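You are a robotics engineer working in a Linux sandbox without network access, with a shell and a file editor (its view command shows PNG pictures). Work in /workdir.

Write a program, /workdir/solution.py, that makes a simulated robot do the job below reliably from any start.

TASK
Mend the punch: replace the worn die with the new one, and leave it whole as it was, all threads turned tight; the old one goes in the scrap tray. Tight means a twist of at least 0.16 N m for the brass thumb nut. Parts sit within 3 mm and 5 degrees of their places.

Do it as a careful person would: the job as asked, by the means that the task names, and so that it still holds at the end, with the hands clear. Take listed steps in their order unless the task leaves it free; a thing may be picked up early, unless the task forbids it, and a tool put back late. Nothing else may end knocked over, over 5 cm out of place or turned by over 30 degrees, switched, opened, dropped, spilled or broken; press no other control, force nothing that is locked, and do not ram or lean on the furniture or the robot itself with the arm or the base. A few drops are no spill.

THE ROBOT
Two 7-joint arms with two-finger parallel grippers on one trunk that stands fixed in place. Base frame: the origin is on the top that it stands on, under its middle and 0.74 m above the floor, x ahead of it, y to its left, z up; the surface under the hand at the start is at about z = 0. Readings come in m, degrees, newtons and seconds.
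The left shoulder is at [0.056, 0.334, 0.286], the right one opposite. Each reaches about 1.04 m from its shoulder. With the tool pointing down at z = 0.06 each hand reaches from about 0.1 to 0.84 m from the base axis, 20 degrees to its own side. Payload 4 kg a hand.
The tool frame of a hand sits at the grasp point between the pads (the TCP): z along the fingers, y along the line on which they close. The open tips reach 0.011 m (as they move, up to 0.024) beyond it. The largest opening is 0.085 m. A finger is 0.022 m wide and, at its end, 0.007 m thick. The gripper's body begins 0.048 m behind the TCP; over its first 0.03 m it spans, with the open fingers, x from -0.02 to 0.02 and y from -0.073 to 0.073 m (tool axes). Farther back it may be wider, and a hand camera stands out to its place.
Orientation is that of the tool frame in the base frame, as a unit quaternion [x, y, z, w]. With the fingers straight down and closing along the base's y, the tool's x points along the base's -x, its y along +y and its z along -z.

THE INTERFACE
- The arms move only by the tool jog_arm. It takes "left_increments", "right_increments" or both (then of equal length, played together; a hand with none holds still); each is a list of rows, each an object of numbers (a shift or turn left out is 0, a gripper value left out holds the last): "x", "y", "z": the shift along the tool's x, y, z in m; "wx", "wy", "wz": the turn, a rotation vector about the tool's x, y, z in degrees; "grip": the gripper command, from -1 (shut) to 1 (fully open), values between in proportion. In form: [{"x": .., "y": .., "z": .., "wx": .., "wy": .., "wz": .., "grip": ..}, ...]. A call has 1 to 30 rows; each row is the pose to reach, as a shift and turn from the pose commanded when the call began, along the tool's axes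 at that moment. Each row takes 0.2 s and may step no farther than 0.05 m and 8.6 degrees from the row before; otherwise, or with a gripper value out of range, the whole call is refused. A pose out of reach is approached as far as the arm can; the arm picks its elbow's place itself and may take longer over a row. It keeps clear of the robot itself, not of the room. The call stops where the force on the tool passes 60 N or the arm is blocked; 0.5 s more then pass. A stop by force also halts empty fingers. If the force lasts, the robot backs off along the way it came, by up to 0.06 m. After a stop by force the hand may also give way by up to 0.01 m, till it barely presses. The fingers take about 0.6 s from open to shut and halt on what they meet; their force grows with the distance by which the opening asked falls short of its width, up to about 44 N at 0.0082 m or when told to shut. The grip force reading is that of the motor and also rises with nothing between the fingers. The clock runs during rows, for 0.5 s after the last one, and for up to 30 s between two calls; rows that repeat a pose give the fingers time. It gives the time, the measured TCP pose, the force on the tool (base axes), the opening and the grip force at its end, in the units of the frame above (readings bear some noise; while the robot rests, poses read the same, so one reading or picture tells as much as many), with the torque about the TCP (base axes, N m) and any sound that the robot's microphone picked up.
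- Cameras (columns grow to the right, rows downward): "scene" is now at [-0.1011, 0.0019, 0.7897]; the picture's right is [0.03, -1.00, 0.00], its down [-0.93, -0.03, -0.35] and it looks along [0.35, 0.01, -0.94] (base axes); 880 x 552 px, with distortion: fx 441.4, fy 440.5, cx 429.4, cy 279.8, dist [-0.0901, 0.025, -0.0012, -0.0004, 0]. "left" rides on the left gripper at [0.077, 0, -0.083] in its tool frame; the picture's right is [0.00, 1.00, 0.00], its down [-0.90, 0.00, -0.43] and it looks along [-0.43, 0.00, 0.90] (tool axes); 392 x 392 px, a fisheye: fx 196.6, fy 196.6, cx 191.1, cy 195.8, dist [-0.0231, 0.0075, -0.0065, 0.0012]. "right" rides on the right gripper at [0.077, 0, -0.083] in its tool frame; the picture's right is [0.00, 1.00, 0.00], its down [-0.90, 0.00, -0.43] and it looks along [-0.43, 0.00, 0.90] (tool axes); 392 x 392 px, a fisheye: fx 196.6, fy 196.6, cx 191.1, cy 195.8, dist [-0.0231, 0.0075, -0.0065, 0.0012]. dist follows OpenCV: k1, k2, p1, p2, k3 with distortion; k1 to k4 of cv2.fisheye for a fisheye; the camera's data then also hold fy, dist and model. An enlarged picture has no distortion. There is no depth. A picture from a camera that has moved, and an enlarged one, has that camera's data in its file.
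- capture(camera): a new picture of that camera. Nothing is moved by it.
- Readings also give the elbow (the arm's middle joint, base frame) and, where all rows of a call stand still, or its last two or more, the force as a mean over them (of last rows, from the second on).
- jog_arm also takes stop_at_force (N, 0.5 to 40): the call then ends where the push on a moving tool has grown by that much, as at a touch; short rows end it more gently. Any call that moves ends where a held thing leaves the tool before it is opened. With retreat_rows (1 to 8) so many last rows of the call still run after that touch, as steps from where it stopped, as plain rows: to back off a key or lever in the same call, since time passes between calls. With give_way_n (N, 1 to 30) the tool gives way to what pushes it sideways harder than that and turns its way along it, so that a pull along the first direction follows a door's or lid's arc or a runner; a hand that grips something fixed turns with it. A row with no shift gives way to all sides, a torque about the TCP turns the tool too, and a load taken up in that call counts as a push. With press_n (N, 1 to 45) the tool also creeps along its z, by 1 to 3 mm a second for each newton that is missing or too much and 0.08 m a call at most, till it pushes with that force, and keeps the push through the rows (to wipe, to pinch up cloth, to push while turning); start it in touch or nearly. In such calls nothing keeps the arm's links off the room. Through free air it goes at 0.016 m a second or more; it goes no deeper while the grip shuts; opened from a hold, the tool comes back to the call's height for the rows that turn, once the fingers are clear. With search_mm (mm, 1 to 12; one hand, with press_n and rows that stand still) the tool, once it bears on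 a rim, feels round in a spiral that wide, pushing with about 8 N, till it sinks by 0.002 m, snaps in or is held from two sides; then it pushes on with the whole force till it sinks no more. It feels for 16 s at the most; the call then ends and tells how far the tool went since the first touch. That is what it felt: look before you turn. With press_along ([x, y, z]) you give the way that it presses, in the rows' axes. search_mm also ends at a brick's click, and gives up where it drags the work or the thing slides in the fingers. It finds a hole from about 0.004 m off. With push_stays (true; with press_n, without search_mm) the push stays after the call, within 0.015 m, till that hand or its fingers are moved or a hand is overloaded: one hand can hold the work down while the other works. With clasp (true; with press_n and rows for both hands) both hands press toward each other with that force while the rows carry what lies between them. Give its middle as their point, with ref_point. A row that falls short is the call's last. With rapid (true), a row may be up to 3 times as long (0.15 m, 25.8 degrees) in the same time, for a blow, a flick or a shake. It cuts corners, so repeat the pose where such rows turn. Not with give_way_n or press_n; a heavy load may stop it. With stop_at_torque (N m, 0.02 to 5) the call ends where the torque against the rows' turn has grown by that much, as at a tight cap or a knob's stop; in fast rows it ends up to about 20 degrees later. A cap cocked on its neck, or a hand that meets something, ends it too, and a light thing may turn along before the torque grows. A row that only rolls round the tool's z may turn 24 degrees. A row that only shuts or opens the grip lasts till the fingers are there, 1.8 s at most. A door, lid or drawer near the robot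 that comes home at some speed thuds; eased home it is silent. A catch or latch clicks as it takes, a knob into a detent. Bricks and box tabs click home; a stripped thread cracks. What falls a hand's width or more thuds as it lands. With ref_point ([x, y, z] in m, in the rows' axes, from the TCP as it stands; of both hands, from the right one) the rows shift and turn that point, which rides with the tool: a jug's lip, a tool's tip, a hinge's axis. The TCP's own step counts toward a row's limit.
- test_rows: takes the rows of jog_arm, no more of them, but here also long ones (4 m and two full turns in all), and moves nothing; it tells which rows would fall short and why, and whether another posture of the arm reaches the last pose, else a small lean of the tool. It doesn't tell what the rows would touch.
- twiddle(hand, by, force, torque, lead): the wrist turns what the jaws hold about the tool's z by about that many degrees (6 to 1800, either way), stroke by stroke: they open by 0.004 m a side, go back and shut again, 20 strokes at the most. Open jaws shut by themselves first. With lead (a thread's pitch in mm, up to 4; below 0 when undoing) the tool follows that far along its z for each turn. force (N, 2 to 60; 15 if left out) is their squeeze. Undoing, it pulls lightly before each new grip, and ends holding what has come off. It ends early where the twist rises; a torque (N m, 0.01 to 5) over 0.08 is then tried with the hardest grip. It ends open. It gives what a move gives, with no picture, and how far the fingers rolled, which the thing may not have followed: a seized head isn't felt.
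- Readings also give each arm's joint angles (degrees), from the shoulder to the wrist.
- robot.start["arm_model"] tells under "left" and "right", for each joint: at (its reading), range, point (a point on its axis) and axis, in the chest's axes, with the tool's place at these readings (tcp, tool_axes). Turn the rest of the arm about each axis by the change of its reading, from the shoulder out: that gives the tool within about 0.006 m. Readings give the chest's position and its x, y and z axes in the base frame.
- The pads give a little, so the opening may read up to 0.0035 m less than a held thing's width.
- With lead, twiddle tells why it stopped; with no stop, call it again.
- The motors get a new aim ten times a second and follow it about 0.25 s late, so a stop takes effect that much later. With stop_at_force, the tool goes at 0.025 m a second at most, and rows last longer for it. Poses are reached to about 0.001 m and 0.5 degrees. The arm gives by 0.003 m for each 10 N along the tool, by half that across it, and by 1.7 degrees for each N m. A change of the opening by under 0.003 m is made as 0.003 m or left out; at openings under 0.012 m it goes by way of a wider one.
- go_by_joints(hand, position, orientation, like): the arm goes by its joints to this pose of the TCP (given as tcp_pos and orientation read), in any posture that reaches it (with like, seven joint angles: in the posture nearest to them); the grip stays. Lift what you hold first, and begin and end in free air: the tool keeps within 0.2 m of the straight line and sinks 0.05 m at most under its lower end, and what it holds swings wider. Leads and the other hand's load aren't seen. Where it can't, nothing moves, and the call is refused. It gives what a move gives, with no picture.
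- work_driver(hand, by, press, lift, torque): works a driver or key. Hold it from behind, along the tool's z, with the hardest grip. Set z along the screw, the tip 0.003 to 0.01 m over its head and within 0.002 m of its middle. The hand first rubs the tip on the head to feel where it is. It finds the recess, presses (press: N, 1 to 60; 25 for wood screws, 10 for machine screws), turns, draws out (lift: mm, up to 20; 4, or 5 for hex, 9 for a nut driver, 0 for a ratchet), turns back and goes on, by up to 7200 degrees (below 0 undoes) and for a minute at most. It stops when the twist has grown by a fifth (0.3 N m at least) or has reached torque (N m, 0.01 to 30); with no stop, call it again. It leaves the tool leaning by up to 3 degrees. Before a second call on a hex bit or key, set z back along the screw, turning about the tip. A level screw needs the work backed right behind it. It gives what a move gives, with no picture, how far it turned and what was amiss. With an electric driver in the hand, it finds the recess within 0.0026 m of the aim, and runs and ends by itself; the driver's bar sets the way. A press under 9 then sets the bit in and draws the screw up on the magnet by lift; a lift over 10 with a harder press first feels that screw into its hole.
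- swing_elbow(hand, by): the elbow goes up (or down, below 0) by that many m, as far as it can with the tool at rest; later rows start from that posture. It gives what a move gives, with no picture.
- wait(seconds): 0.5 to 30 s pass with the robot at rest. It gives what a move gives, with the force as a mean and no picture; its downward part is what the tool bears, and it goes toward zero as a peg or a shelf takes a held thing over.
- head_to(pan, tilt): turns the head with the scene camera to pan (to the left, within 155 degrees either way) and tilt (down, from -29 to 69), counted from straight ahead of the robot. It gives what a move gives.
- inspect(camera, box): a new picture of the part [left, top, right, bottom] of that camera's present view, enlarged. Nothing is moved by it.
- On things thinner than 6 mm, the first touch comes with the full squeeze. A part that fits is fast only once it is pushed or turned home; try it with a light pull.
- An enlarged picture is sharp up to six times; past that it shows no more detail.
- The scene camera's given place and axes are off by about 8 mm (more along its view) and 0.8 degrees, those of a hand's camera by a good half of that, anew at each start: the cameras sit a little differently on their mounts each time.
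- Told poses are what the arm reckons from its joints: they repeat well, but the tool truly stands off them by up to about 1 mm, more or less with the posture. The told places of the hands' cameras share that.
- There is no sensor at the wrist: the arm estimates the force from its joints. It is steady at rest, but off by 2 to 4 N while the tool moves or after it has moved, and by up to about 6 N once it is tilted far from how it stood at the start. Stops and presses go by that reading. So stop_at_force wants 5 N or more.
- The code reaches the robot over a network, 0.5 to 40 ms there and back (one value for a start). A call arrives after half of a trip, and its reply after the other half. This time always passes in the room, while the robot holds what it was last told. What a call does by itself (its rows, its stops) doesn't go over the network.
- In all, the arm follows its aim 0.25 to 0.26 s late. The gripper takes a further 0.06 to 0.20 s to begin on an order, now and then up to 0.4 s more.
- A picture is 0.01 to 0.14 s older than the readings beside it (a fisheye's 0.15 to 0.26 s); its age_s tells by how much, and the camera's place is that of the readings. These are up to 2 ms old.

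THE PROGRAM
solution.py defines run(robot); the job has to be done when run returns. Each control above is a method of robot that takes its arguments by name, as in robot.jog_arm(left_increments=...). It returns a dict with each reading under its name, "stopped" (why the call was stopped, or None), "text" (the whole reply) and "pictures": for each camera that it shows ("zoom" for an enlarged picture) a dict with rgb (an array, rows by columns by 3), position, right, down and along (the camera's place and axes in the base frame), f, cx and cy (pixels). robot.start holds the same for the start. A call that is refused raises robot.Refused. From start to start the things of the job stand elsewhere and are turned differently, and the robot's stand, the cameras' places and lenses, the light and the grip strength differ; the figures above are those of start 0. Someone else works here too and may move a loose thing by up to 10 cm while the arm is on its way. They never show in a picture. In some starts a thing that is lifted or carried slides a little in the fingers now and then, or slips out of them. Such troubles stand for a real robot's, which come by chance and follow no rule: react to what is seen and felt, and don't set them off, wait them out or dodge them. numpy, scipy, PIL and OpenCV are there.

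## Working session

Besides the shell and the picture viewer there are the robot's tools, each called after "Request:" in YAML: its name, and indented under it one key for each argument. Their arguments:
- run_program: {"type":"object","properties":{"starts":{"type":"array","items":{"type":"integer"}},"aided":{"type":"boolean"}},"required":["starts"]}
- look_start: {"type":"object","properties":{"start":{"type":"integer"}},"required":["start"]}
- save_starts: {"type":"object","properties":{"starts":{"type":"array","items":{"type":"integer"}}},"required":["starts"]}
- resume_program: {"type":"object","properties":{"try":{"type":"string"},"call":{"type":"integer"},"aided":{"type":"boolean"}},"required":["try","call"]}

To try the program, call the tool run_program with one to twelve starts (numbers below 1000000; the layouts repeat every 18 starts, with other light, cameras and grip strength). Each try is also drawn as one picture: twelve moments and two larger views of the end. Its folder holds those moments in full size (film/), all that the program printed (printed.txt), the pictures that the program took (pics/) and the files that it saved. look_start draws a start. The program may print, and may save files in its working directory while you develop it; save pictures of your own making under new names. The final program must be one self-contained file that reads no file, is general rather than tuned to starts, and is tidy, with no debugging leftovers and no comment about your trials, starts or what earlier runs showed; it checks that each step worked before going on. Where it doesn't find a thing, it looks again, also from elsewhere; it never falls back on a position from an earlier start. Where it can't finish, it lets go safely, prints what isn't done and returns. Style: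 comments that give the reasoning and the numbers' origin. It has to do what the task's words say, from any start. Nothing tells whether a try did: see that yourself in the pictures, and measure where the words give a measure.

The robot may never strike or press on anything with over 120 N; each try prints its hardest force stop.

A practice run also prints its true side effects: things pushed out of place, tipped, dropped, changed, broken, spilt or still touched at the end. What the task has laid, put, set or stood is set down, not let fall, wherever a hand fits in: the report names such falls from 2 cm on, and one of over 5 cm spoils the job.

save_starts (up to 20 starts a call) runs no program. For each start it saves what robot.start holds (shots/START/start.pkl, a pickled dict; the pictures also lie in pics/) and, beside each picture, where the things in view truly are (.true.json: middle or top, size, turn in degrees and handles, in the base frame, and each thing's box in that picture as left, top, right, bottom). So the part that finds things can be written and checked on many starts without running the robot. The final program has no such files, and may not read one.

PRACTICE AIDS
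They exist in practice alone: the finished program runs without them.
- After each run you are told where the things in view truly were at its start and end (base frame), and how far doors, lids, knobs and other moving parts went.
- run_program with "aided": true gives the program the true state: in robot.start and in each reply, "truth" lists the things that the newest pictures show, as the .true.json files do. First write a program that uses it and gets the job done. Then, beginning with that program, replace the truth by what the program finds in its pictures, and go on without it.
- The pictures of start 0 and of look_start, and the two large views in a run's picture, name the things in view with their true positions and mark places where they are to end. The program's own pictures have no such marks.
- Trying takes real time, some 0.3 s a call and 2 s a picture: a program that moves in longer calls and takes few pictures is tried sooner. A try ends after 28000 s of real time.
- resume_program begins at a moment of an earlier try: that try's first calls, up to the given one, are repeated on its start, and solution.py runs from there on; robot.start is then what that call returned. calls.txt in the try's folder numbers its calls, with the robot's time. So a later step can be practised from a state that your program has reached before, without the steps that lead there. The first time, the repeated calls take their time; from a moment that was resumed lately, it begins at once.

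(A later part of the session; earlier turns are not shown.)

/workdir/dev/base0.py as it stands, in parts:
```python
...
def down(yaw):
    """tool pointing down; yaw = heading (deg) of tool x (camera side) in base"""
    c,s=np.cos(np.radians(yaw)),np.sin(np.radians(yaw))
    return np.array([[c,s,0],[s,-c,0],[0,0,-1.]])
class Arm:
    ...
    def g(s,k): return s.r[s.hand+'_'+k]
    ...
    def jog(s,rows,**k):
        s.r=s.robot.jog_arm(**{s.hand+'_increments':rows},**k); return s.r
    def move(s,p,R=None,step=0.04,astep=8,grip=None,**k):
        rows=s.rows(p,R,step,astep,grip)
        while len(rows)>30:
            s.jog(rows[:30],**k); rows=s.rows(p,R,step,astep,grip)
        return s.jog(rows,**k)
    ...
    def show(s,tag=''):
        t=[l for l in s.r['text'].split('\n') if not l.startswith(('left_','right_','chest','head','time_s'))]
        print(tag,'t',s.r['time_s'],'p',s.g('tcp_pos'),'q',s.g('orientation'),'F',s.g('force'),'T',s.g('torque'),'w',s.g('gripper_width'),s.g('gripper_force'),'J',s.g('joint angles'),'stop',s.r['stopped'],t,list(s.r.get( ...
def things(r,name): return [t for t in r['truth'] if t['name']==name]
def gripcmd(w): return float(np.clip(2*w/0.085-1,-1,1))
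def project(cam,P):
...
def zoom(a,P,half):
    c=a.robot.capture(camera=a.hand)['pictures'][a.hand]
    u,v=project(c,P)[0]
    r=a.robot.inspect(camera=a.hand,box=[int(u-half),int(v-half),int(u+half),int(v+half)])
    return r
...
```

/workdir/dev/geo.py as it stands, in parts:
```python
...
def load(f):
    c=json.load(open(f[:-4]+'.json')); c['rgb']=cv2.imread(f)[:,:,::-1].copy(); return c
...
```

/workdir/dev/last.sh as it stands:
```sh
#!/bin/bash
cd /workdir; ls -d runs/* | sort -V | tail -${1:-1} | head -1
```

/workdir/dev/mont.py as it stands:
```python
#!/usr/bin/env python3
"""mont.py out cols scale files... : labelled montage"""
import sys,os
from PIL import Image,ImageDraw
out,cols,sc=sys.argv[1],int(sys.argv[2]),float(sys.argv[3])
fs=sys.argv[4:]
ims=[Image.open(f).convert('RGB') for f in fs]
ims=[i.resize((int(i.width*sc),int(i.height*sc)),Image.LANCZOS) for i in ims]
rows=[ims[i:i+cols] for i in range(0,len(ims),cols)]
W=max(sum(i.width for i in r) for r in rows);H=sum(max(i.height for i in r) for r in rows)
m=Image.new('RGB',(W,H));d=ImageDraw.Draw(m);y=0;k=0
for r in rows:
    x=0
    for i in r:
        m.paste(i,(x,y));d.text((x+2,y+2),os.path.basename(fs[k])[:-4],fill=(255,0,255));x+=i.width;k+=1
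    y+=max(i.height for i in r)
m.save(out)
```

```bash
cd /workdir; cat > /tmp/a.py <<'EOF'
import sys; sys.path.insert(0,'/workdir/dev')
from geo import *
from scipy.spatial.transform import Rotation as Rot
np.set_printoptions(precision=4,suppress=True,linewidth=150)
st=pickle.load(open('shots/0/start.pkl','rb'))
def fk(m,q):
    R=np.eye(3);t=np.zeros(3);P=[];A=[]
    for i in range(7):
        p=R@np.array(m['point'][i])+t;a=R@np.array(m['axis'][i]);a/=np.linalg.norm(a)
        P.append(p);A.append(a)
        Ri=Rot.from_rotvec(a*np.radians(q[i]-m['at'][i])).as_matrix()
        R=Ri@R;t=Ri@(t-p)+p
    return R@np.array(m['tcp'])+t+[0,0,0.2858],R@np.array(m['tool_axes']).T,np.array(P)+[0,0,0.2858],np.array(A)
def roll(m,q,deg):
    q=np.array(q,float)
    for k in range(int(abs(deg))):
        p,R,P,A=fk(m,q)
        J=np.r_[np.cross(A,p-P).T,A.T]
        q+=np.linalg.pinv(J)@np.r_[0,0,0,R[:,2]*np.sign(deg)]
    return q
m=st['arm_model']['right']
print(roll(m,[94.2,37.8,22.2,91.1,-16.8,54.5,-111.1],-216),'vs [46.7, 55.0, -65.6, 89.1, 52.0, 70.6, 49.6]')
print(roll(m,[59.9, 27.6, -18.2, 92.8, 9.5, 61.3, 99.3],90),'vs [74.0, 26.1, 3.1, 93.3, -1.8, 60.8, 19.5]')
print(roll(m,[32.8, 14.5, -11.8, 69.4, 3.0, 96.4, 136.4],-48),'vs [10.3, 19.1, -47.1, 68.6, 14.0, 97.7, 174.4]')
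for h in ('left','right'):
    m=st['arm_model'][h]
    p,R,P,A=fk(m,[0]*7);print(h,p,R,P,A,sep='\n')
    p,R,P,A=fk(m,[0,30,0,90,0,60,0]);print(p,R[:,0],P[3],P[5])
EOF
python3 /tmp/a.py
cat dev/base0.py > solution.py; cat >> solution.py <<'EOF'
import sys
def run(robot):
    sys.stdout=open('log.txt','w',buffering=1)
    a=Arm(robot,'right'); l=Arm(robot,'left')
    l.move((0.35,0.5,0.38),down(200))
    l.move((0.05,0.72,0.35),down(250)); l.show()
    l.r=robot.swing_elbow(hand='left',by=0.3); l.show()
    a.move((0.25,0.0,0.32),down(135))
    a.move((0.16,0.1,0.2),down(0)); a.show(); print(a.g('elbow'))
    a.r=robot.swing_elbow(hand='right',by=0.3); a.show(); print(a.g('elbow'))
    a.r=robot.swing_elbow(hand='right',by=0.3); a.show(); print(a.g('elbow'))
    J=list(a.g('joint angles'));p=a.g('tcp_pos')
    for y in (90,170,0):
        J2=J[:6]+[J[6]+y]
        a.r=robot.go_by_joints(hand='right',position=p,orientation=Rot.from_matrix(down(y)).as_quat().tolist(),like=J2); a.show('J'); print(a.g('elbow'))
    a.jog([{'wz':-24.0*i} for i in range(1,8)]); a.show('roll'); print(a.g('elbow'))
    a.r=robot.swing_elbow(hand='right',by=0.3); a.show(); print(a.g('elbow'))
    a.r=robot.go_by_joints(hand='right',position=[0.4,-0.25,0.2],orientation=Rot.from_matrix(down(90)).as_quat().tolist(),like=[13,20,0,110,0,50,77]); a.show('J'); print(a.g('elbow'))
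    for k in range(3):
        a.move((0.4,-0.25,0.15),down(90)); a.show('m')
    for w in (0.085,0.06,0.045,0.03,0.0):
        a.move((0.4,-0.25,0.04),down(90),grip=gripcmd(w));a.jog([{'grip':gripcmd(w)}])
        a.move((0.4,-0.25,0.0),step=0.002,stop_at_force=6); a.show('touch %g'%w)
    a.move((0.4,-0.25,0.2),down(90),grip=gripcmd(0.045))
    robot.head_to(pan=-25,tilt=50)
    c=robot.capture(camera='scene')['pictures']['scene']
    u,v=project(c,(0.4,-0.23,0.27))[0]
    robot.inspect(camera='scene',box=[int(u-110),int(v-70),int(u+110),int(v+70)])
    a.move((0.4,-0.25,0.2),down(180))
    robot.inspect(camera='scene',box=[int(u-110),int(v-70),int(u+110),int(v+70)])
EOF
```

```text
[ 59.6004  42.058  -35.1032  89.546   27.0413  57.0515  68.5963] vs [46.7, 55.0, -65.6, 89.1, 52.0, 70.6, 49.6]
[74.5443 26.096   3.5022 93.3944 -1.7481 60.7134 19.5236] vs [74.0, 26.1, 3.1, 93.3, -1.8, 60.8, 19.5]
[ 27.7244  15.0746 -19.1833  69.1972   4.9795  96.519  182.5719] vs [10.3, 19.1, -47.1, 68.6, 14.0, 97.7, 174.4]
left
[0.0599 0.3286 1.3304]
[[-1.      0.0002  0.    ]
 [-0.0002 -1.      0.0001]
 [ 0.      0.0001  1.    ]]
[[0.06   0.33   0.1575]
 [0.06   0.3354 0.2858]
 [0.06   0.3417 0.4962]
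 [0.0599 0.3354 0.7066]
 [0.0599 0.329  0.9151]
 [0.0599 0.3288 1.0209]
 [0.0598 0.3286 1.1884]]
[[ 0.      0.     -1.    ]
 [-0.0001  1.      0.    ]
 [-0.0001  0.      1.    ]
 [-0.0001  1.     -0.    ]
 [-0.      0.      1.    ]
 [-0.0001  1.     -0.0001]
 [ 0.      0.0001  1.    ]]
[0.5425 0.3286 0.1837] [ 1.  0. -0.] [0.2703 0.3354 0.6503] [0.5425 0.3288 0.4932]
right
[ 0.06   -0.3286  1.3304]
[[-1.     -0.0003  0.    ]
 [ 0.0003 -1.      0.    ]
 [ 0.      0.      1.    ]]
[[ 0.06   -0.33    0.1575]
 [ 0.06   -0.3354  0.2858]
 [ 0.06   -0.3417  0.4962]
 [ 0.06   -0.3354  0.7065]
 [ 0.0599 -0.329   0.915 ]
 [ 0.06   -0.3288  1.0209]
 [ 0.06   -0.3286  1.1883]]
[[ 0.      0.      1.    ]
 [ 0.0001  1.      0.    ]
 [ 0.     -0.0001 -1.    ]
 [ 0.0001  1.      0.    ]
 [-0.     -0.     -1.    ]
 [ 0.0002  1.      0.    ]
 [-0.     -0.     -1.    ]]
[ 0.5426 -0.3287  0.1835] [ 1. -0. -0.] [ 0.2704 -0.3354  0.6502] [ 0.5426 -0.3289  0.493 ]
```

Request:
run_program:
  starts: [0]
  aided: true

```text
start 0: the program ran to its end; ended at 76 s after 37 calls; force stops 0; side effects: none; picture: runs/008_start0/film.png
truly, at the start (base frame, m): new die middle [0.045, -0.131, 0.01], turned -87.0 degrees; yellow stripper plate middle [0.143, 0.107, 0.042], turned -88.0 degrees; red urethane spring middle [0.141, 0.165, 0.063], turned -88.0 degrees; red urethane spring middle [0.145, 0.049, 0.063], turned -88.0 degrees; punch holder plate middle [0.143, 0.107, 0.082], turned -88.0 degrees; brass thumb nut middle [0.141, 0.165, 0.104], turned -88.0 degrees; brass thumb nut middle [0.145, 0.049, 0.104], turned -88.0 degrees; scrap tray top [0.214, -0.18, 0.005], turned -88.0 degrees; leaflet middle [0.397, 0.177, 0.133], turned -94.0 degrees; red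 scrap tray middle [0.214, -0.18, 0.016], turned -88.0 degrees
truly, at the end (base frame, m): new die middle [0.045, -0.131, 0.01], turned -87.0 degrees; yellow stripper plate middle [0.143, 0.107, 0.042], turned -88.0 degrees; red urethane spring middle [0.141, 0.165, 0.063], turned -88.0 degrees; red urethane spring middle [0.145, 0.049, 0.063], turned -88.0 degrees; punch holder plate middle [0.143, 0.107, 0.082], turned -88.0 degrees; brass thumb nut middle [0.141, 0.165, 0.104], turned -88.0 degrees; brass thumb nut middle [0.145, 0.049, 0.104], turned -88.0 degrees; worn die middle [0.143, 0.107, 0.026], turned -88.0 degrees; scrap tray top [0.214, -0.18, 0.005], turned -88.0 degrees; ear defenders middle [0.484, -0.42, 0.041], turned -78.0 degrees; red scrap tray middle [0.214, -0.18, 0.016], turned -88.0 degrees; leaflet middle [0.397, 0.177, 0.133], turned -94.0 degrees
```

```bash
cd /workdir; d=$(dev/last.sh); ls $d; sed -e "s/\[\"\(right\|left\) joints allow.*//" -e 's/ T \[[^]]*\]//' $d/log.txt | cut -c1-210; dev/mont.py /tmp/m.png 2 0.8 $d/pics/*zoom.png
```

```text
calls.txt
film
film.png
log.txt
pics
printed.txt
solution.py
 t 5.2 p [0.048, 0.7181, 0.3485] q [-0.575, 0.818, -0.003, -0.001] F [0.4, 0.1, 1.5] w 0.0852 0.0 J [-137.8, 50.4, -108.9, 85.3, 49.5, 107.7, 148.9] stop None 
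 t 7.0 p [0.0492, 0.7186, 0.3491] q [-0.575, 0.818, -0.001, -0.001] F [0.7, -1.1, 2.1] w 0.0852 0.1 J [-141.8, 29.1, -80.9, 85.2, 28.7, 90.0, 171.9] stop None ['left hand out of reach, approached as far as the 
 t 12.6 p [0.161, 0.0998, 0.2003] q [1.0, 0.002, 0.0, 0.003] F [0.8, -1.4, 1.4] w 0.0852 0.1 J [82.1, 24.1, 7.8, 96.6, -3.6, 59.8, -73.0] stop None 
[0.0889, -0.16, 0.6692]
 t 13.4 p [0.1612, 0.0996, 0.2001] q [1.0, 0.002, 0.0, 0.003] F [0.8, -1.5, 1.3] w 0.0852 0.0 J [82.1, 24.1, 7.8, 96.7, -3.6, 59.8, -72.9] stop None ['right hand out of reach, approached as far as the arm can: 
[0.0891, -0.1598, 0.6699]
 t 14.3 p [0.1612, 0.0996, 0.2002] q [1.0, 0.002, 0.0, 0.003] F [0.8, -1.5, 1.3] w 0.0852 0.1 J [82.1, 24.1, 7.8, 96.7, -3.6, 59.8, -72.9] stop None ['right hand out of reach, approached as far as the arm can: 
[0.0891, -0.1598, 0.6699]
J t 19.5 p [0.1619, 0.0994, 0.2002] q [0.708, 0.706, 0.0, 0.001] F [0.2, -0.6, 1.1] w 0.0852 0.1 J [81.7, 23.9, 7.3, 96.9, -3.3, 59.4, 16.4] stop None [] []
[0.0901, -0.1611, 0.6701]
J t 24.1 p [0.1616, 0.0998, 0.2002] q [0.087, 0.996, 0.002, 0.001] F [-0.5, -0.6, 0.8] w 0.0852 0.1 J [79.4, 23.8, 4.0, 97.0, -1.8, 59.1, 95.1] stop None [] []
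[0.0969, -0.163, 0.6711]
J t 33.3 p [0.1615, 0.0995, 0.2002] q [1.0, 0.0, -0.001, -0.001] F [0.1, -1.5, 0.0] w 0.0852 0.0 J [83.6, 23.9, 10.1, 97.1, -4.8, 59.4, -71.9] stop None [] []
[0.0839, -0.1599, 0.67]
roll t 36.0 p [0.1617, 0.1001, 0.2] q [0.104, 0.995, 0.001, -0.003] F [-0.3, -1.4, 0.4] w 0.0852 0.1 J [33.5, 52.9, -84.6, 95.2, 53.1, 82.3, 43.8] stop None 
[0.343, -0.1559, 0.545]
 t 39.5 p [0.1611, 0.0998, 0.2005] q [0.106, 0.994, 0.0, -0.002] F [-0.9, -0.5, 1.1] w 0.0852 0.1 J [75.9, 24.0, -0.8, 96.7, 0.1, 59.3, 91.1] stop None ['right hand out of reach, approached as far as the arm ca
[0.1069, -0.1651, 0.6701]
J t 43.1 p [0.4, -0.2507, 0.1999] q [0.708, 0.707, 0.001, 0.0] F [-0.2, 1.2, 1.2] w 0.0852 0.0 J [12.0, 13.1, -1.0, 113.2, 0.1, 53.6, 76.9] stop None [] []
[0.154, -0.315, 0.696]
m t 44.2 p [0.3995, -0.2497, 0.15] q [0.707, 0.707, 0.001, -0.001] F [-0.5, -1.5, 1.1] w 0.0852 0.1 J [12.0, 18.1, -1.2, 117.9, 0.5, 44.0, 76.5] stop None 
m t 45.0 p [0.4012, -0.2493, 0.1505] q [0.706, 0.708, -0.002, 0.003] F [-1.3, -1.0, 1.7] w 0.0852 0.0 J [12.6, 18.2, -1.0, 117.6, 1.1, 44.2, 75.7] stop None 
m t 45.7 p [0.3991, -0.2507, 0.1501] q [0.707, 0.707, 0.001, 0.0] F [-0.6, -0.7, 1.3] w 0.0852 0.0 J [11.9, 18.0, -1.3, 118.1, 0.4, 43.8, 76.6] stop None 
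touch 0.085 t 51.5 p [0.4009, -0.2506, 0.0109] q [0.707, 0.707, -0.001, -0.002] F [-1.2, -0.1, 1.5] w 0.0852 0.1 J [11.9, 37.5, -1.2, 124.9, 2.1, 17.9, 75.2] stop stopped in row 17 (right hand): the force on th
touch 0.06 t 56.5 p [0.3996, -0.2498, 0.0188] q [0.707, 0.707, -0.001, -0.002] F [-0.9, 0.2, 2.5] w 0.0604 0.1 J [11.8, 36.2, -1.6, 124.9, 2.5, 19.1, 74.6] stop stopped in row 12 (right hand): the force on the 
touch 0.045 t 61.4 p [0.4002, -0.2499, 0.0219] q [0.707, 0.707, 0.002, 0.0] F [1.0, -0.7, 2.7] w 0.0452 0.0 J [11.8, 35.6, -1.7, 125.2, 3.0, 19.0, 74.1] stop stopped in row 12 (right hand): the force on the too
touch 0.03 t 65.9 p [0.4005, -0.2498, 0.0234] q [0.707, 0.707, 0.001, 0.001] F [-0.3, -1.0, 1.6] w 0.0304 0.1 J [11.6, 35.4, -1.9, 125.1, 3.3, 19.4, 73.7] stop stopped in row 10 (right hand): the force on the t
touch 0 t 70.4 p [0.3996, -0.2505, 0.0237] q [0.707, 0.707, -0.001, 0.001] F [-0.4, -0.7, 2.4] w 0.0 32.0 J [11.8, 35.3, -1.8, 124.9, 3.8, 19.8, 73.1] stop stopped in row 10 (right hand): the force on the tool 
```

View /tmp/m.png

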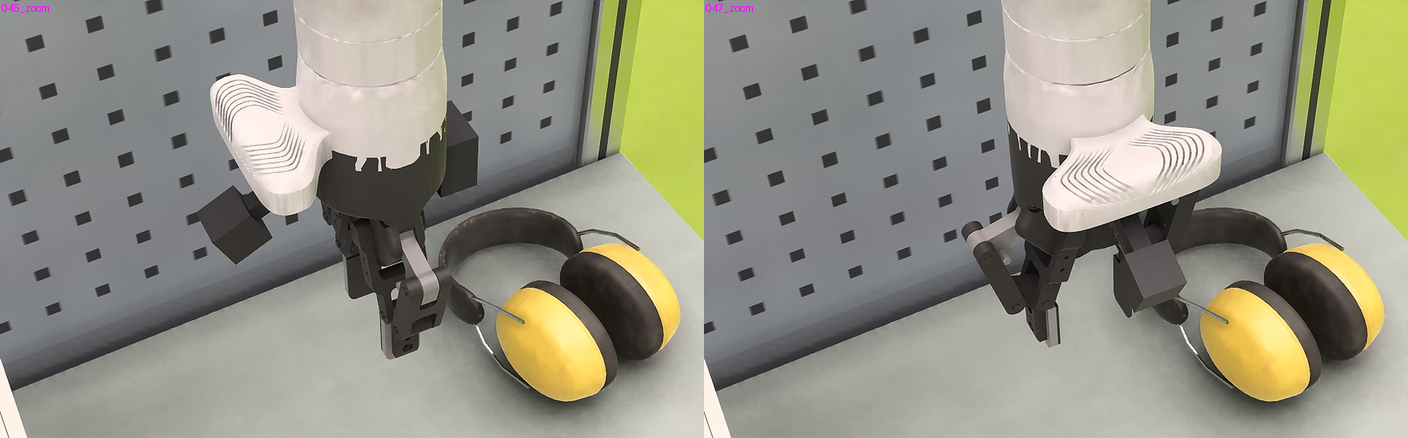

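```bash
cd /workdir; cat dev/base0.py > solution.py; cat >> solution.py <<'EOF'
import sys
def T(robot,*names):
    r=robot.capture(camera='right')
    print('   ',[(t['name'][:9],t['centre'],t['yaw'],t['tilt']) for t in r['truth'] if 'centre' in t and any(n in t['name'] for n in names)])
def pick(robot,a,G,R,w,name,up=0.19,ext=0.013):
    p=np.array(G)-ext*R[:,2]
    for k in range(3):
        a.move((*p[:2],up),R,grip=gripcmd(w+0.014)); a.move(p+[0,0,0.035],R); zoom(a,G,60)
        a.move(p,R,step=0.01);a.jog([{'grip':-1}]); a.show('grip '+name); zoom(a,G,60)
        for z in (p[2]+0.01,p[2]+0.03,up):
            a.move((*p[:2],z),R,step=0.008); a.show('lift'); T(robot,name)
        if a.g('gripper_width')>w-0.004: return
        print('LOST')
def put(robot,a,G,R,w,name,ext=0.013,up=0.19):
    p=np.array(G)-ext*R[:,2]
    a.move((*p[:2],up),R); a.show('over');T(robot,name)
    a.move(p+[0,0,0.012],R,step=0.02); a.move(p-[0,0,0.006],R,step=0.004,stop_at_force=6); a.show('set')
    a.jog([{'grip':gripcmd(w+0.014)}]); a.move((*p[:2],up),R); T(robot,name)
def run(robot):
    sys.stdout=open('log.txt','w',buffering=1)
    a=Arm(robot,'right'); a.r=robot.wait(seconds=0.5)
    a.move((0.2,0.05,0.2),down(92)); a.r=robot.swing_elbow(hand='right',by=0.3)
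    R=down(92)
    pick(robot,a,(0.145,0.049,0.118),R,0.03,'nut')
    a.move((0.2,-0.12,0.19),R)
    put(robot,a,(0.34,-0.16,0.0135),down(60),0.03,'nut')
    a.move((0.2,-0.12,0.19),R)
    Rt=R@Rot.from_euler('y',16,degrees=True).as_matrix()
    pick(robot,a,(0.143,0.107,0.089),Rt,0.048,'holder')
    zoom(a,(0.141,0.165,0.1),40)
    put(robot,a,(0.213,0.38,0.055),Rt,0.048,'holder',up=0.18)
    a.move((0.16,0.107,0.19),R)
    a.move((0.15,0.107,0.16),down(20)); zoom(a,(0.143,0.107,0.07),100)
    for P,S in (((0.141,0.165),(0.42,-0.22)),((0.145,0.049),(0.36,-0.27))):
        pick(robot,a,(*P,0.069),R,0.03,'spring',up=0.18)
        a.move((0.2,-0.12,0.19),R)
        put(robot,a,(*S,0.022),down(30),0.03,'spring')
        a.move((0.2,-0.12,0.19),R)
    a.move((0.15,0.107,0.16),down(20)); zoom(a,(0.143,0.107,0.07),100)
    pick(robot,a,(0.143,0.107,0.045),R,0.044,'stripper',up=0.16)
    a.move((0.2,-0.15,0.19),R)
    put(robot,a,(0.40,-0.36,0.009),down(10),0.044,'stripper')
    a.move((0.2,-0.12,0.19),R)
    a.move((0.15,0.107,0.16),down(20)); zoom(a,(0.143,0.107,0.07),100)
    zoom(a,(0.143,0.107,0.036),25)
    pick(robot,a,(0.143,0.107,0.036),down(47),0.032,'worn',up=0.15)
    a.move((0.15,0.107,0.16),down(20)); 
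    put(robot,a,(0.214,-0.18,0.025),Rt,0.032,'worn')
    a.move((0.15,0.107,0.16),down(20)); zoom(a,(0.143,0.107,0.024),30)
    zoom(a,(0.141,0.165,0.1),30)
    robot.inspect(camera='scene',box=[305,260,445,345])
EOF
```

```text
(no output)
```

Request:
resume_program:
  try: "006_start0"
  call: 149
  aided: true

```text
start 0: the program ran to its end; ended at 406 s after 158 calls; force stops 0; side effects: die ring worn was dropped, not set down; picture: runs/009_start0/film.png
truly, at the start (base frame, m): new die middle [0.045, -0.131, 0.01], turned -87.0 degrees; yellow stripper plate middle [0.143, 0.107, 0.042], turned -88.0 degrees; red urethane spring middle [0.141, 0.165, 0.063], turned -88.0 degrees; red urethane spring middle [0.145, 0.049, 0.063], turned -88.0 degrees; punch holder plate middle [0.143, 0.107, 0.082], turned -88.0 degrees; brass thumb nut middle [0.141, 0.165, 0.104], turned -88.0 degrees; brass thumb nut middle [0.145, 0.049, 0.104], turned -88.0 degrees; scrap tray top [0.214, -0.18, 0.005], turned -88.0 degrees; leaflet middle [0.397, 0.177, 0.133], turned -94.0 degrees; red scrap tray middle [0.214, -0.18, 0.016], turned -88.0 degrees
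truly, at the end (base frame, m): new die middle [0.045, -0.131, 0.01], turned -87.0 degrees; yellow stripper plate middle [0.401, -0.36, 0.005], turned -170.0 degrees; red urethane spring middle [0.42, -0.221, 0.016], turned -148.0 degrees; red urethane spring middle [0.362, -0.27, 0.016], turned -150.0 degrees; punch holder plate middle [0.213, 0.38, 0.049], turned -88.0 degrees; brass thumb nut middle [0.261, 0.0, 0.009], turned 48.0 degrees; brass thumb nut middle [0.341, -0.16, 0.009], turned 112.0 degrees; worn die middle [0.207, -0.142, 0.021], turned 0.0 degrees; scrap tray top [0.215, -0.176, 0.005], turned -88.0 degrees; leaflet middle [0.4, 0.177, 0.133], turned -93.0 degrees; red scrap tray middle [0.215, -0.176, 0.016], turned -88.0 degrees
```

```bash
cd /workdir; d=$(dev/last.sh); sed -e "s/ J \[.*\] stop/ stop/" -e "s/\[\"\(right\|left\) joints allow.*//" -e 's/ q \[[^]]*\]//' $d/log.txt | cut -c1-170; ls $d/pics/*zoom.png | wc -l
```

```text
grip nut t 259.5 p [0.1454, 0.0484, 0.1314] F [1.8, -0.2, 0.4] T [0.16, 0.02, 0.11] w 0.0296 43.8 stop None 
lift t 260.5 p [0.144, 0.0489, 0.1401] F [0.1, -1.3, -2.2] T [0.16, -0.03, 0.01] w 0.0296 43.6 stop None 
    [('brass thu', [0.261, 0.0, 0.009], 48.0, 0), ('brass thu', [0.144, 0.05, 0.12], 143.0, 0)]
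lift t 261.7 p [0.1453, 0.0493, 0.1619] F [-0.1, -2.5, -1.8] T [0.49, -0.14, -0.12] w 0.0296 43.9 stop None 
    [('brass thu', [0.261, 0.0, 0.009], 48.0, 0), ('brass thu', [0.145, 0.05, 0.142], 144.0, 0)]
lift t 263.1 p [0.145, 0.049, 0.19] F [-0.8, -1.6, -2.0] T [0.2, -0.11, -0.1] w 0.0296 44.3 stop None 
    [('brass thu', [0.261, 0.0, 0.009], 48.0, 0), ('brass thu', [0.145, 0.05, 0.17], 143.0, 1)]
over t 266.4 p [0.3403, -0.1594, 0.1896] F [-2.3, -1.3, -0.8] T [0.18, -0.27, 0.18] w 0.0296 43.8 stop None 
    [('brass thu', [0.261, 0.0, 0.009], 48.0, 0), ('brass thu', [0.341, -0.159, 0.17], 112.0, 0)]
set t 270.1 p [0.3402, -0.1603, 0.0287] F [-0.2, -0.5, 0.8] T [0.15, -0.05, 0.09] w 0.0296 43.3 stop stopped in row 5 (right hand): the force on the tool changed by as mu
    [('brass thu', [0.261, 0.0, 0.009], 48.0, 0), ('brass thu', [0.341, -0.16, 0.009], 112.0, 0)]
grip holder t 280.8 p [0.1433, 0.1035, 0.1009] F [-0.4, -1.5, 1.8] T [0.06, -0.06, 0.05] w 0.0479 43.7 stop None 
lift t 282.6 p [0.1431, 0.1038, 0.1114] F [0.6, -1.2, -2.9] T [0.08, 0.01, 0.01] w 0.0479 43.7 stop None 
    [('punch hol', [0.143, 0.108, 0.092], -87.0, 1)]
lift t 283.8 p [0.1435, 0.1037, 0.1325] F [0.2, -1.9, -4.0] T [0.25, -0.11, 0.03] w 0.0479 43.9 stop None 
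    [('punch hol', [0.143, 0.107, 0.114], -87.0, 1)]
lift t 285.9 p [0.1429, 0.1028, 0.1894] F [-0.6, -0.7, -5.0] T [0.01, -0.17, 0.03] w 0.0479 44.1 stop None 
    [('punch hol', [0.143, 0.107, 0.171], -87.0, 0)]
over t 288.3 p [0.2139, 0.3764, 0.1786] F [-0.9, -2.0, -3.6] T [0.22, -0.18, 0.0] w 0.0479 43.5 stop None 
    [('punch hol', [0.214, 0.38, 0.156], -88.0, 1)]
set t 291.4 p [0.2131, 0.3764, 0.0717] F [-1.3, -2.1, -1.1] T [0.29, -0.14, 0.09] w 0.0479 43.5 stop stopped in row 5 (right hand): the force on the tool changed by as mu
    [('punch hol', [0.213, 0.38, 0.049], -88.0, 0)]
grip spring t 303.9 p [0.1411, 0.1654, 0.0822] F [0.3, -0.9, 0.7] T [0.11, 0.11, -0.06] w 0.0299 43.6 stop None 
lift t 304.9 p [0.141, 0.1651, 0.0916] F [-1.0, 0.9, -1.7] T [0.08, 0.11, -0.01] w 0.0299 43.8 stop None 
    [('red ureth', [0.141, 0.165, 0.073], -88.0, 1), ('red ureth', [0.145, 0.049, 0.063], -88.0, 0)]
lift t 306.0 p [0.1411, 0.165, 0.1127] F [-2.4, -1.2, -1.3] T [0.4, -0.07, -0.11] w 0.0299 44.1 stop None 
    [('red ureth', [0.141, 0.165, 0.093], -88.0, 1), ('red ureth', [0.145, 0.049, 0.063], -88.0, 0)]
lift t 308.4 p [0.1413, 0.1648, 0.1799] F [-0.2, -0.9, -0.3] T [0.03, -0.13, -0.04] w 0.0299 43.8 stop None 
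    [('red ureth', [0.141, 0.165, 0.161], -88.0, 1), ('red ureth', [0.145, 0.049, 0.063], -88.0, 0)]
over t 313.6 p [0.421, -0.218, 0.1901] F [-0.8, 1.5, -0.1] T [-0.23, -0.04, 0.12] w 0.0299 43.1 stop None 
    [('red ureth', [0.421, -0.218, 0.167], -148.0, 1), ('red ureth', [0.145, 0.049, 0.063], -88.0, 0)]
set t 318.0 p [0.4197, -0.2206, 0.0395] F [-0.6, -0.2, 1.4] T [0.13, -0.04, 0.1] w 0.0299 43.1 stop stopped in row 4 (right hand): the force on the tool changed by as muc
    [('red ureth', [0.42, -0.221, 0.016], -148.0, 0), ('red ureth', [0.145, 0.049, 0.063], -88.0, 0)]
grip spring t 328.2 p [0.1454, 0.0488, 0.0829] F [1.1, -0.1, 2.4] T [0.07, 0.21, 0.15] w 0.0299 44.1 stop None 
lift t 329.2 p [0.1452, 0.0496, 0.0916] F [-0.3, -2.2, -0.9] T [0.14, -0.23, -0.13] w 0.0299 43.6 stop None 
    [('red ureth', [0.42, -0.221, 0.016], -148.0, 0), ('red ureth', [0.145, 0.05, 0.072], -88.0, 0)]
lift t 330.3 p [0.1453, 0.0485, 0.1127] F [-0.6, -1.7, -1.1] T [0.24, -0.08, -0.09] w 0.0299 44.0 stop None 
    [('red ureth', [0.42, -0.221, 0.016], -148.0, 0), ('red ureth', [0.145, 0.049, 0.093], -88.0, 1)]
lift t 332.7 p [0.1438, 0.0488, 0.1795] F [-0.4, -1.1, -0.4] T [0.37, -0.17, 0.05] w 0.0299 43.7 stop None 
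    [('red ureth', [0.42, -0.221, 0.016], -148.0, 0), ('red ureth', [0.144, 0.049, 0.16], -88.0, 0)]
over t 336.7 p [0.3606, -0.2702, 0.1903] F [-0.8, -0.6, -0.6] T [0.16, 0.01, 0.08] w 0.0299 42.8 stop None 
    [('red ureth', [0.42, -0.221, 0.016], -148.0, 0), ('red ureth', [0.361, -0.27, 0.171], -150.0, 0)]
set t 340.6 p [0.361, -0.27, 0.0359] F [-0.1, -1.4, 0.6] T [0.46, -0.11, 0.19] w 0.0299 43.9 stop stopped in row 5 (right hand): the force on the tool changed by as much 
    [('red ureth', [0.42, -0.221, 0.016], -148.0, 0), ('red ureth', [0.362, -0.27, 0.016], -150.0, 0)]
grip stripper t 354.2 p [0.1433, 0.1069, 0.0576] F [0.0, -1.3, 0.8] T [0.33, -0.04, 0.02] w 0.044 44.1 stop None 
lift t 355.2 p [0.1431, 0.1074, 0.0686] F [0.2, -1.5, -2.0] T [0.22, -0.16, 0.02] w 0.044 43.3 stop None 
    [('yellow st', [0.143, 0.108, 0.053], -88.0, 0)]
lift t 356.4 p [0.1429, 0.107, 0.0876] F [0.0, 0.3, -2.7] T [0.12, 0.03, -0.09] w 0.044 43.8 stop None 
    [('yellow st', [0.143, 0.107, 0.072], -88.0, 0)]
lift t 358.9 p [0.1433, 0.1073, 0.1605] F [0.3, -1.4, -2.9] T [0.21, 0.07, 0.0] w 0.044 43.8 stop None 
    [('yellow st', [0.143, 0.108, 0.145], -88.0, 1)]
over t 363.7 p [0.3994, -0.3591, 0.1899] F [-0.8, 0.4, -2.7] T [0.01, -0.11, -0.06] w 0.044 43.6 stop None 
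    [('yellow st', [0.4, -0.359, 0.174], -170.0, 1)]
set t 367.5 p [0.3994, -0.3604, 0.022] F [-0.7, 0.1, 1.5] T [0.15, 0.0, 0.07] w 0.044 43.7 stop stopped in row 5 (right hand): the force on the tool changed by as much as
    [('yellow st', [0.401, -0.36, 0.005], -170.0, 0)]
grip worn t 380.9 p [0.1436, 0.1071, 0.0494] F [-0.2, -0.6, -0.4] T [0.28, -0.02, -0.01] w 0.0316 43.8 stop None 
lift t 381.9 p [0.1421, 0.1071, 0.0591] F [0.1, -1.2, -2.1] T [0.29, 0.1, -0.1] w 0.0316 44.0 stop None 
    [('worn die', [0.142, 0.107, 0.036], -88.0, 1)]
lift t 383.0 p [0.1439, 0.1072, 0.0791] F [0.0, -0.5, -1.4] T [0.2, -0.29, 0.09] w 0.0316 44.1 stop None 
    [('worn die', [0.144, 0.107, 0.056], -88.0, 1)]
lift t 385.4 p [0.1433, 0.1066, 0.1497] F [0.0, -1.2, -0.5] T [0.25, -0.19, 0.06] w 0.0316 43.7 stop None 
    [('worn die', [0.143, 0.107, 0.126], -88.0, 0)]
over t 390.2 p [0.2146, -0.1841, 0.1892] F [-0.4, -0.4, -0.5] T [-0.03, 0.04, -0.05] w 0.0316 43.9 stop None 
    [('worn die', [0.215, -0.178, 0.167], -42.0, 16)]
set t 396.6 p [0.2174, -0.1832, 0.1475] F [-1.1, -1.8, -0.1] T [0.12, -0.26, 0.04] w 0.0316 43.4 stop None ['right hand out of reach, approached as far as the arm can: ro
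    [('worn die', [0.207, -0.142, 0.021], 0.0, 90)]
20
```

```bash
cd /workdir; d=$(dev/last.sh); dev/mont.py /tmp/m.png 4 1 $(ls $d/pics/*zoom.png | sed -n '3,8p;11,14p;17,19p;15p;16p') ; grep -c . $d/calls.txt
```

```text
307
```

View /tmp/m.png

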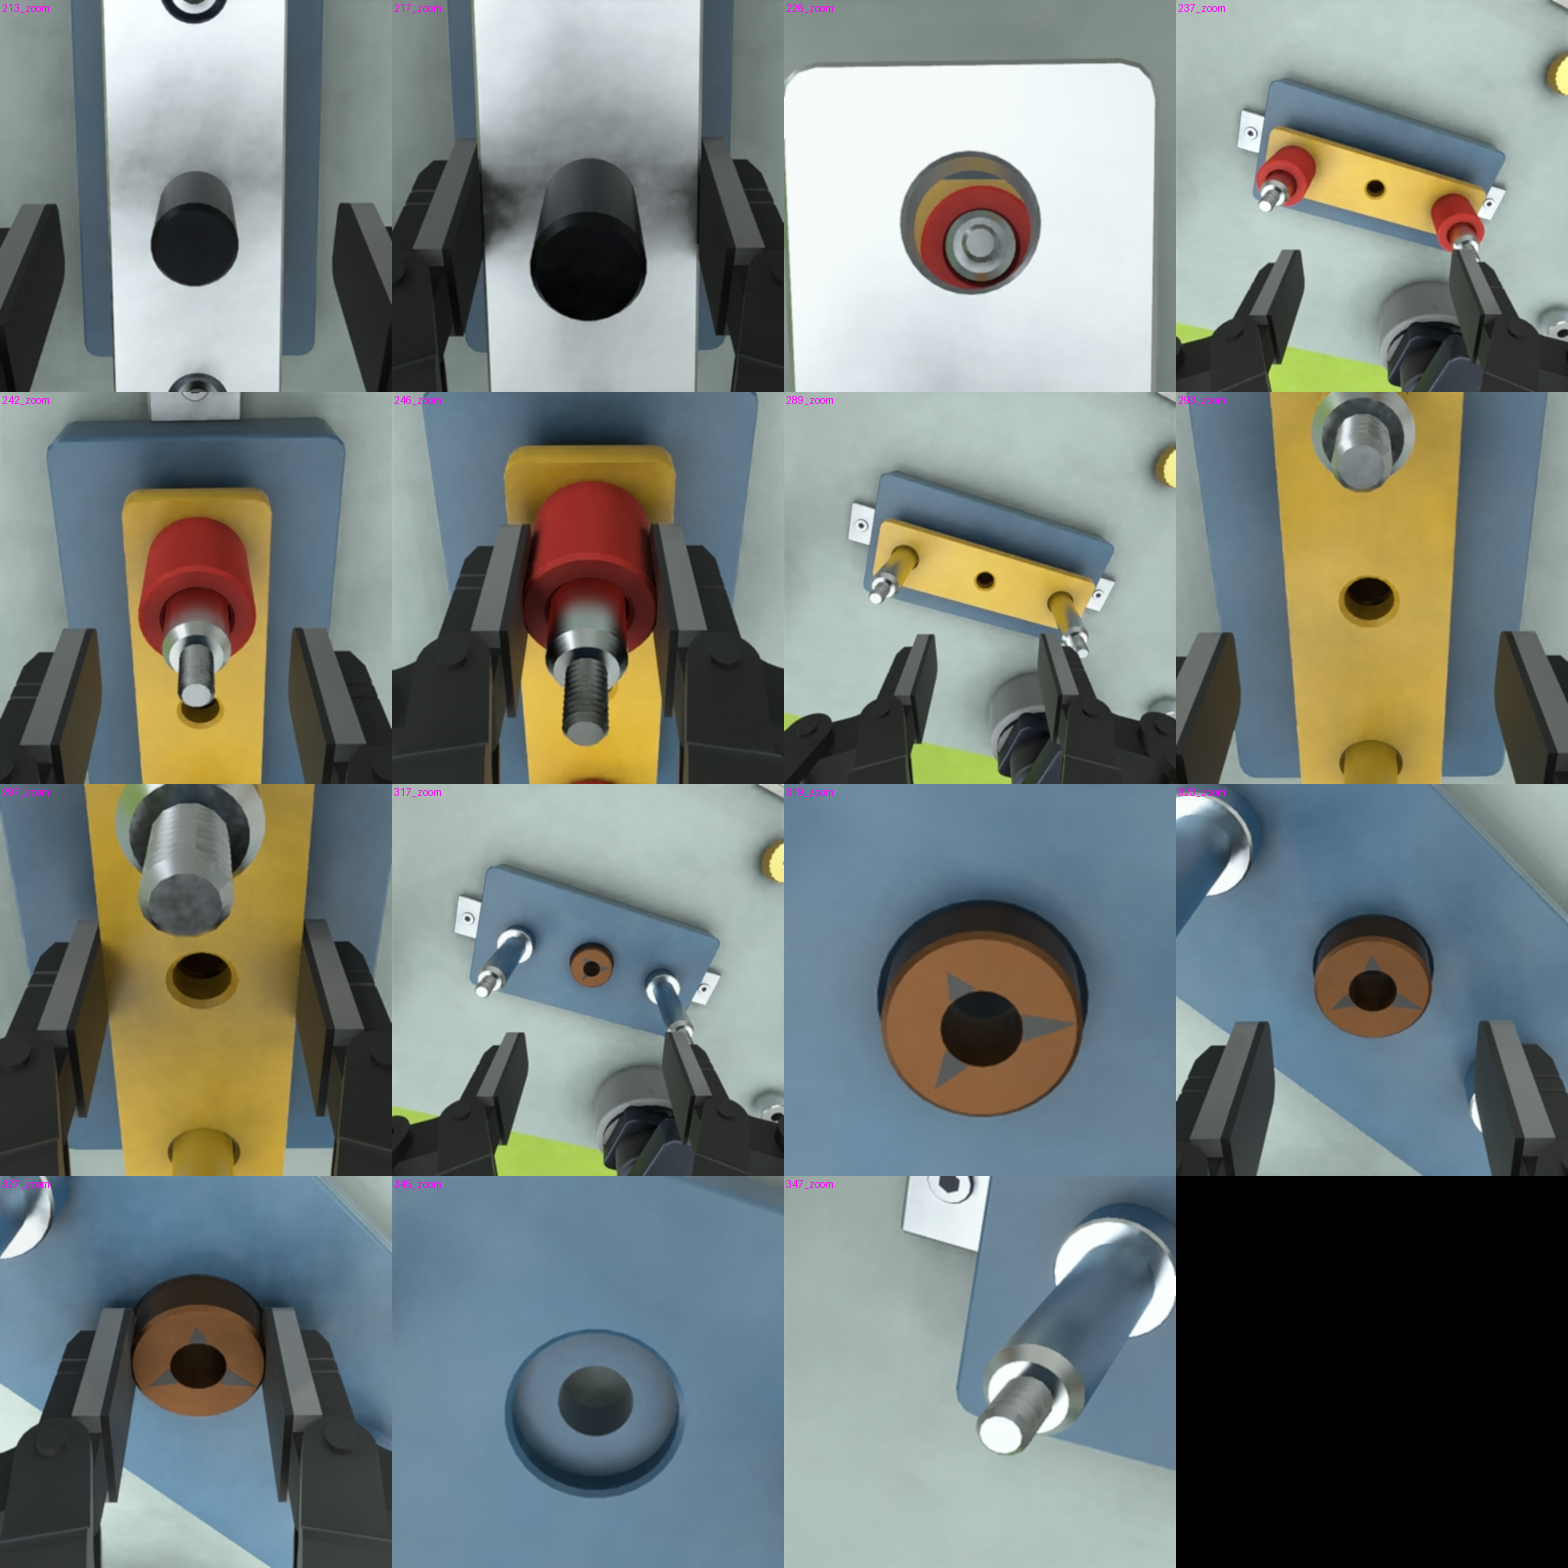

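```bash
cd /workdir; grep ' 385\.[3-6] s' runs/009_start0/calls.txt; cat dev/base0.py > solution.py; cat >> solution.py <<'EOF'
import sys
def T(robot,*names):
    r=robot.capture(camera='right')
    print('   ',[(t['name'][:9],t['centre'],t['yaw'],t['tilt']) for t in r['truth'] if 'centre' in t and any(n in t['name'] for n in names)])
def pick(robot,a,G,R,w,name,up=0.19,ext=0.013):
    p=np.array(G)-ext*R[:,2]
    for k in range(3):
        a.move((*p[:2],up),R,grip=gripcmd(w+0.014)); a.move(p+[0,0,0.035],R); zoom(a,G,60)
        a.move(p,R,step=0.01);a.jog([{'grip':-1}]); a.show('grip '+name)
        a.move((*p[:2],up),R,step=0.02); T(robot,name)
        if a.g('gripper_width')>w-0.004: return
        print('LOST')
def ins(robot,a,G,R,w,name,z0,off,ext=0.013,up=0.19,rel=True):
    p=np.array(G)-ext*R[:,2]+[*off,0]
    a.move((*p[:2],up),R); a.move((*p[:2],z0),R,step=0.02); a.show('over '+name);T(robot,name)
    a.move(p-[0,0,0.005],R,step=0.005,stop_at_force=8); a.show('in'); print('   above seat',a.p[2]-p[2]); T(robot,name)
    if a.p[2]-p[2]>0.002:
        a.jog([{}]*3,press_n=12,search_mm=4); a.show('search'); print('   above seat',a.p[2]-p[2]); T(robot,name)
    if rel:
        a.jog([{'grip':gripcmd(w+0.014)}]); a.move((*p[:2],up),R); T(robot,name)
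def run(robot):
    sys.stdout=open('log.txt','w',buffering=1)
    a=Arm(robot,'right'); a.r=robot.wait(seconds=0.5)
    R=down(92);Rt=R@Rot.from_euler('y',16,degrees=True).as_matrix()
    ins(robot,a,(0.143,0.107,0.036),down(47),0.032,'worn',0.063,(0.0015,0),up=0.15)
    a.move((0.2,-0.12,0.19),R)
    pick(robot,a,(0.401,-0.36,0.008),down(10),0.044,'stripper')
    a.move((0.2,-0.12,0.19),R)
    ins(robot,a,(0.143,0.107,0.045),R,0.044,'stripper',0.138,(0.0,0.002))
    for P,S in (((0.141,0.165),(0.42,-0.221)),((0.145,0.049),(0.362,-0.27))):
        a.move((0.2,-0.12,0.19),R)
        pick(robot,a,(*S,0.022),down(30),0.03,'spring')
        a.move((0.2,-0.12,0.19),R)
        ins(robot,a,(*P,0.069),R,0.03,'spring',0.152,(0.002,0) if P[1]>0.1 else (0,0.003))
    a.move((0.16,0.107,0.19),R); a.r=robot.swing_elbow(hand='right',by=0.3)
    pick(robot,a,(0.213,0.38,0.055),Rt,0.048,'holder',up=0.18)
    ins(robot,a,(0.143,0.107,0.089),Rt,0.048,'holder',0.14,(0.0015,0))
    a.move((0.2,-0.12,0.19),R)
    pick(robot,a,(0.341,-0.16,0.0155),down(60),0.03,'nut')
    a.move((0.2,-0.12,0.19),R)
    a.move((0.141,0.165,0.17),down(160)); a.r=robot.swing_elbow(hand='right',by=0.3)
    a.move((0.141,0.165,0.145),down(160)); a.show('over nut'); T(robot,'nut')
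EOF
```

```text
292 385.4 s jog_arm
293 385.4 s capture
```

Request:
resume_program:
  try: "009_start0"
  call: 293
  aided: true

```text
start 0: the program ran to its end; ended at 541 s after 99 calls; force stops 0; side effects: course press tool ear defenders was pushed out of place; die nut1 is still touched; picture: runs/010_start0/film.png
truly, at the start (base frame, m): new die middle [0.045, -0.131, 0.01], turned -87.0 degrees; yellow stripper plate middle [0.143, 0.107, 0.042], turned -88.0 degrees; red urethane spring middle [0.141, 0.165, 0.063], turned -88.0 degrees; red urethane spring middle [0.145, 0.049, 0.063], turned -88.0 degrees; punch holder plate middle [0.143, 0.107, 0.082], turned -88.0 degrees; brass thumb nut middle [0.141, 0.165, 0.104], turned -88.0 degrees; brass thumb nut middle [0.145, 0.049, 0.104], turned -88.0 degrees; scrap tray top [0.214, -0.18, 0.005], turned -88.0 degrees; leaflet middle [0.397, 0.177, 0.133], turned -94.0 degrees; red scrap tray middle [0.214, -0.18, 0.016], turned -88.0 degrees
truly, at the end (base frame, m): new die middle [0.045, -0.131, 0.01], turned -87.0 degrees; yellow stripper plate middle [0.143, 0.108, 0.042], turned -88.0 degrees; punch holder plate middle [0.143, 0.108, 0.082], turned -88.0 degrees; brass thumb nut middle [0.261, 0.0, 0.009], turned 48.0 degrees; brass thumb nut middle [0.141, 0.165, 0.123], turned -148.0 degrees; scrap tray top [0.214, -0.18, 0.005], turned -88.0 degrees; leaflet middle [0.4, 0.177, 0.133], turned -93.0 degrees; red scrap tray middle [0.214, -0.18, 0.016], turned -88.0 degrees
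```

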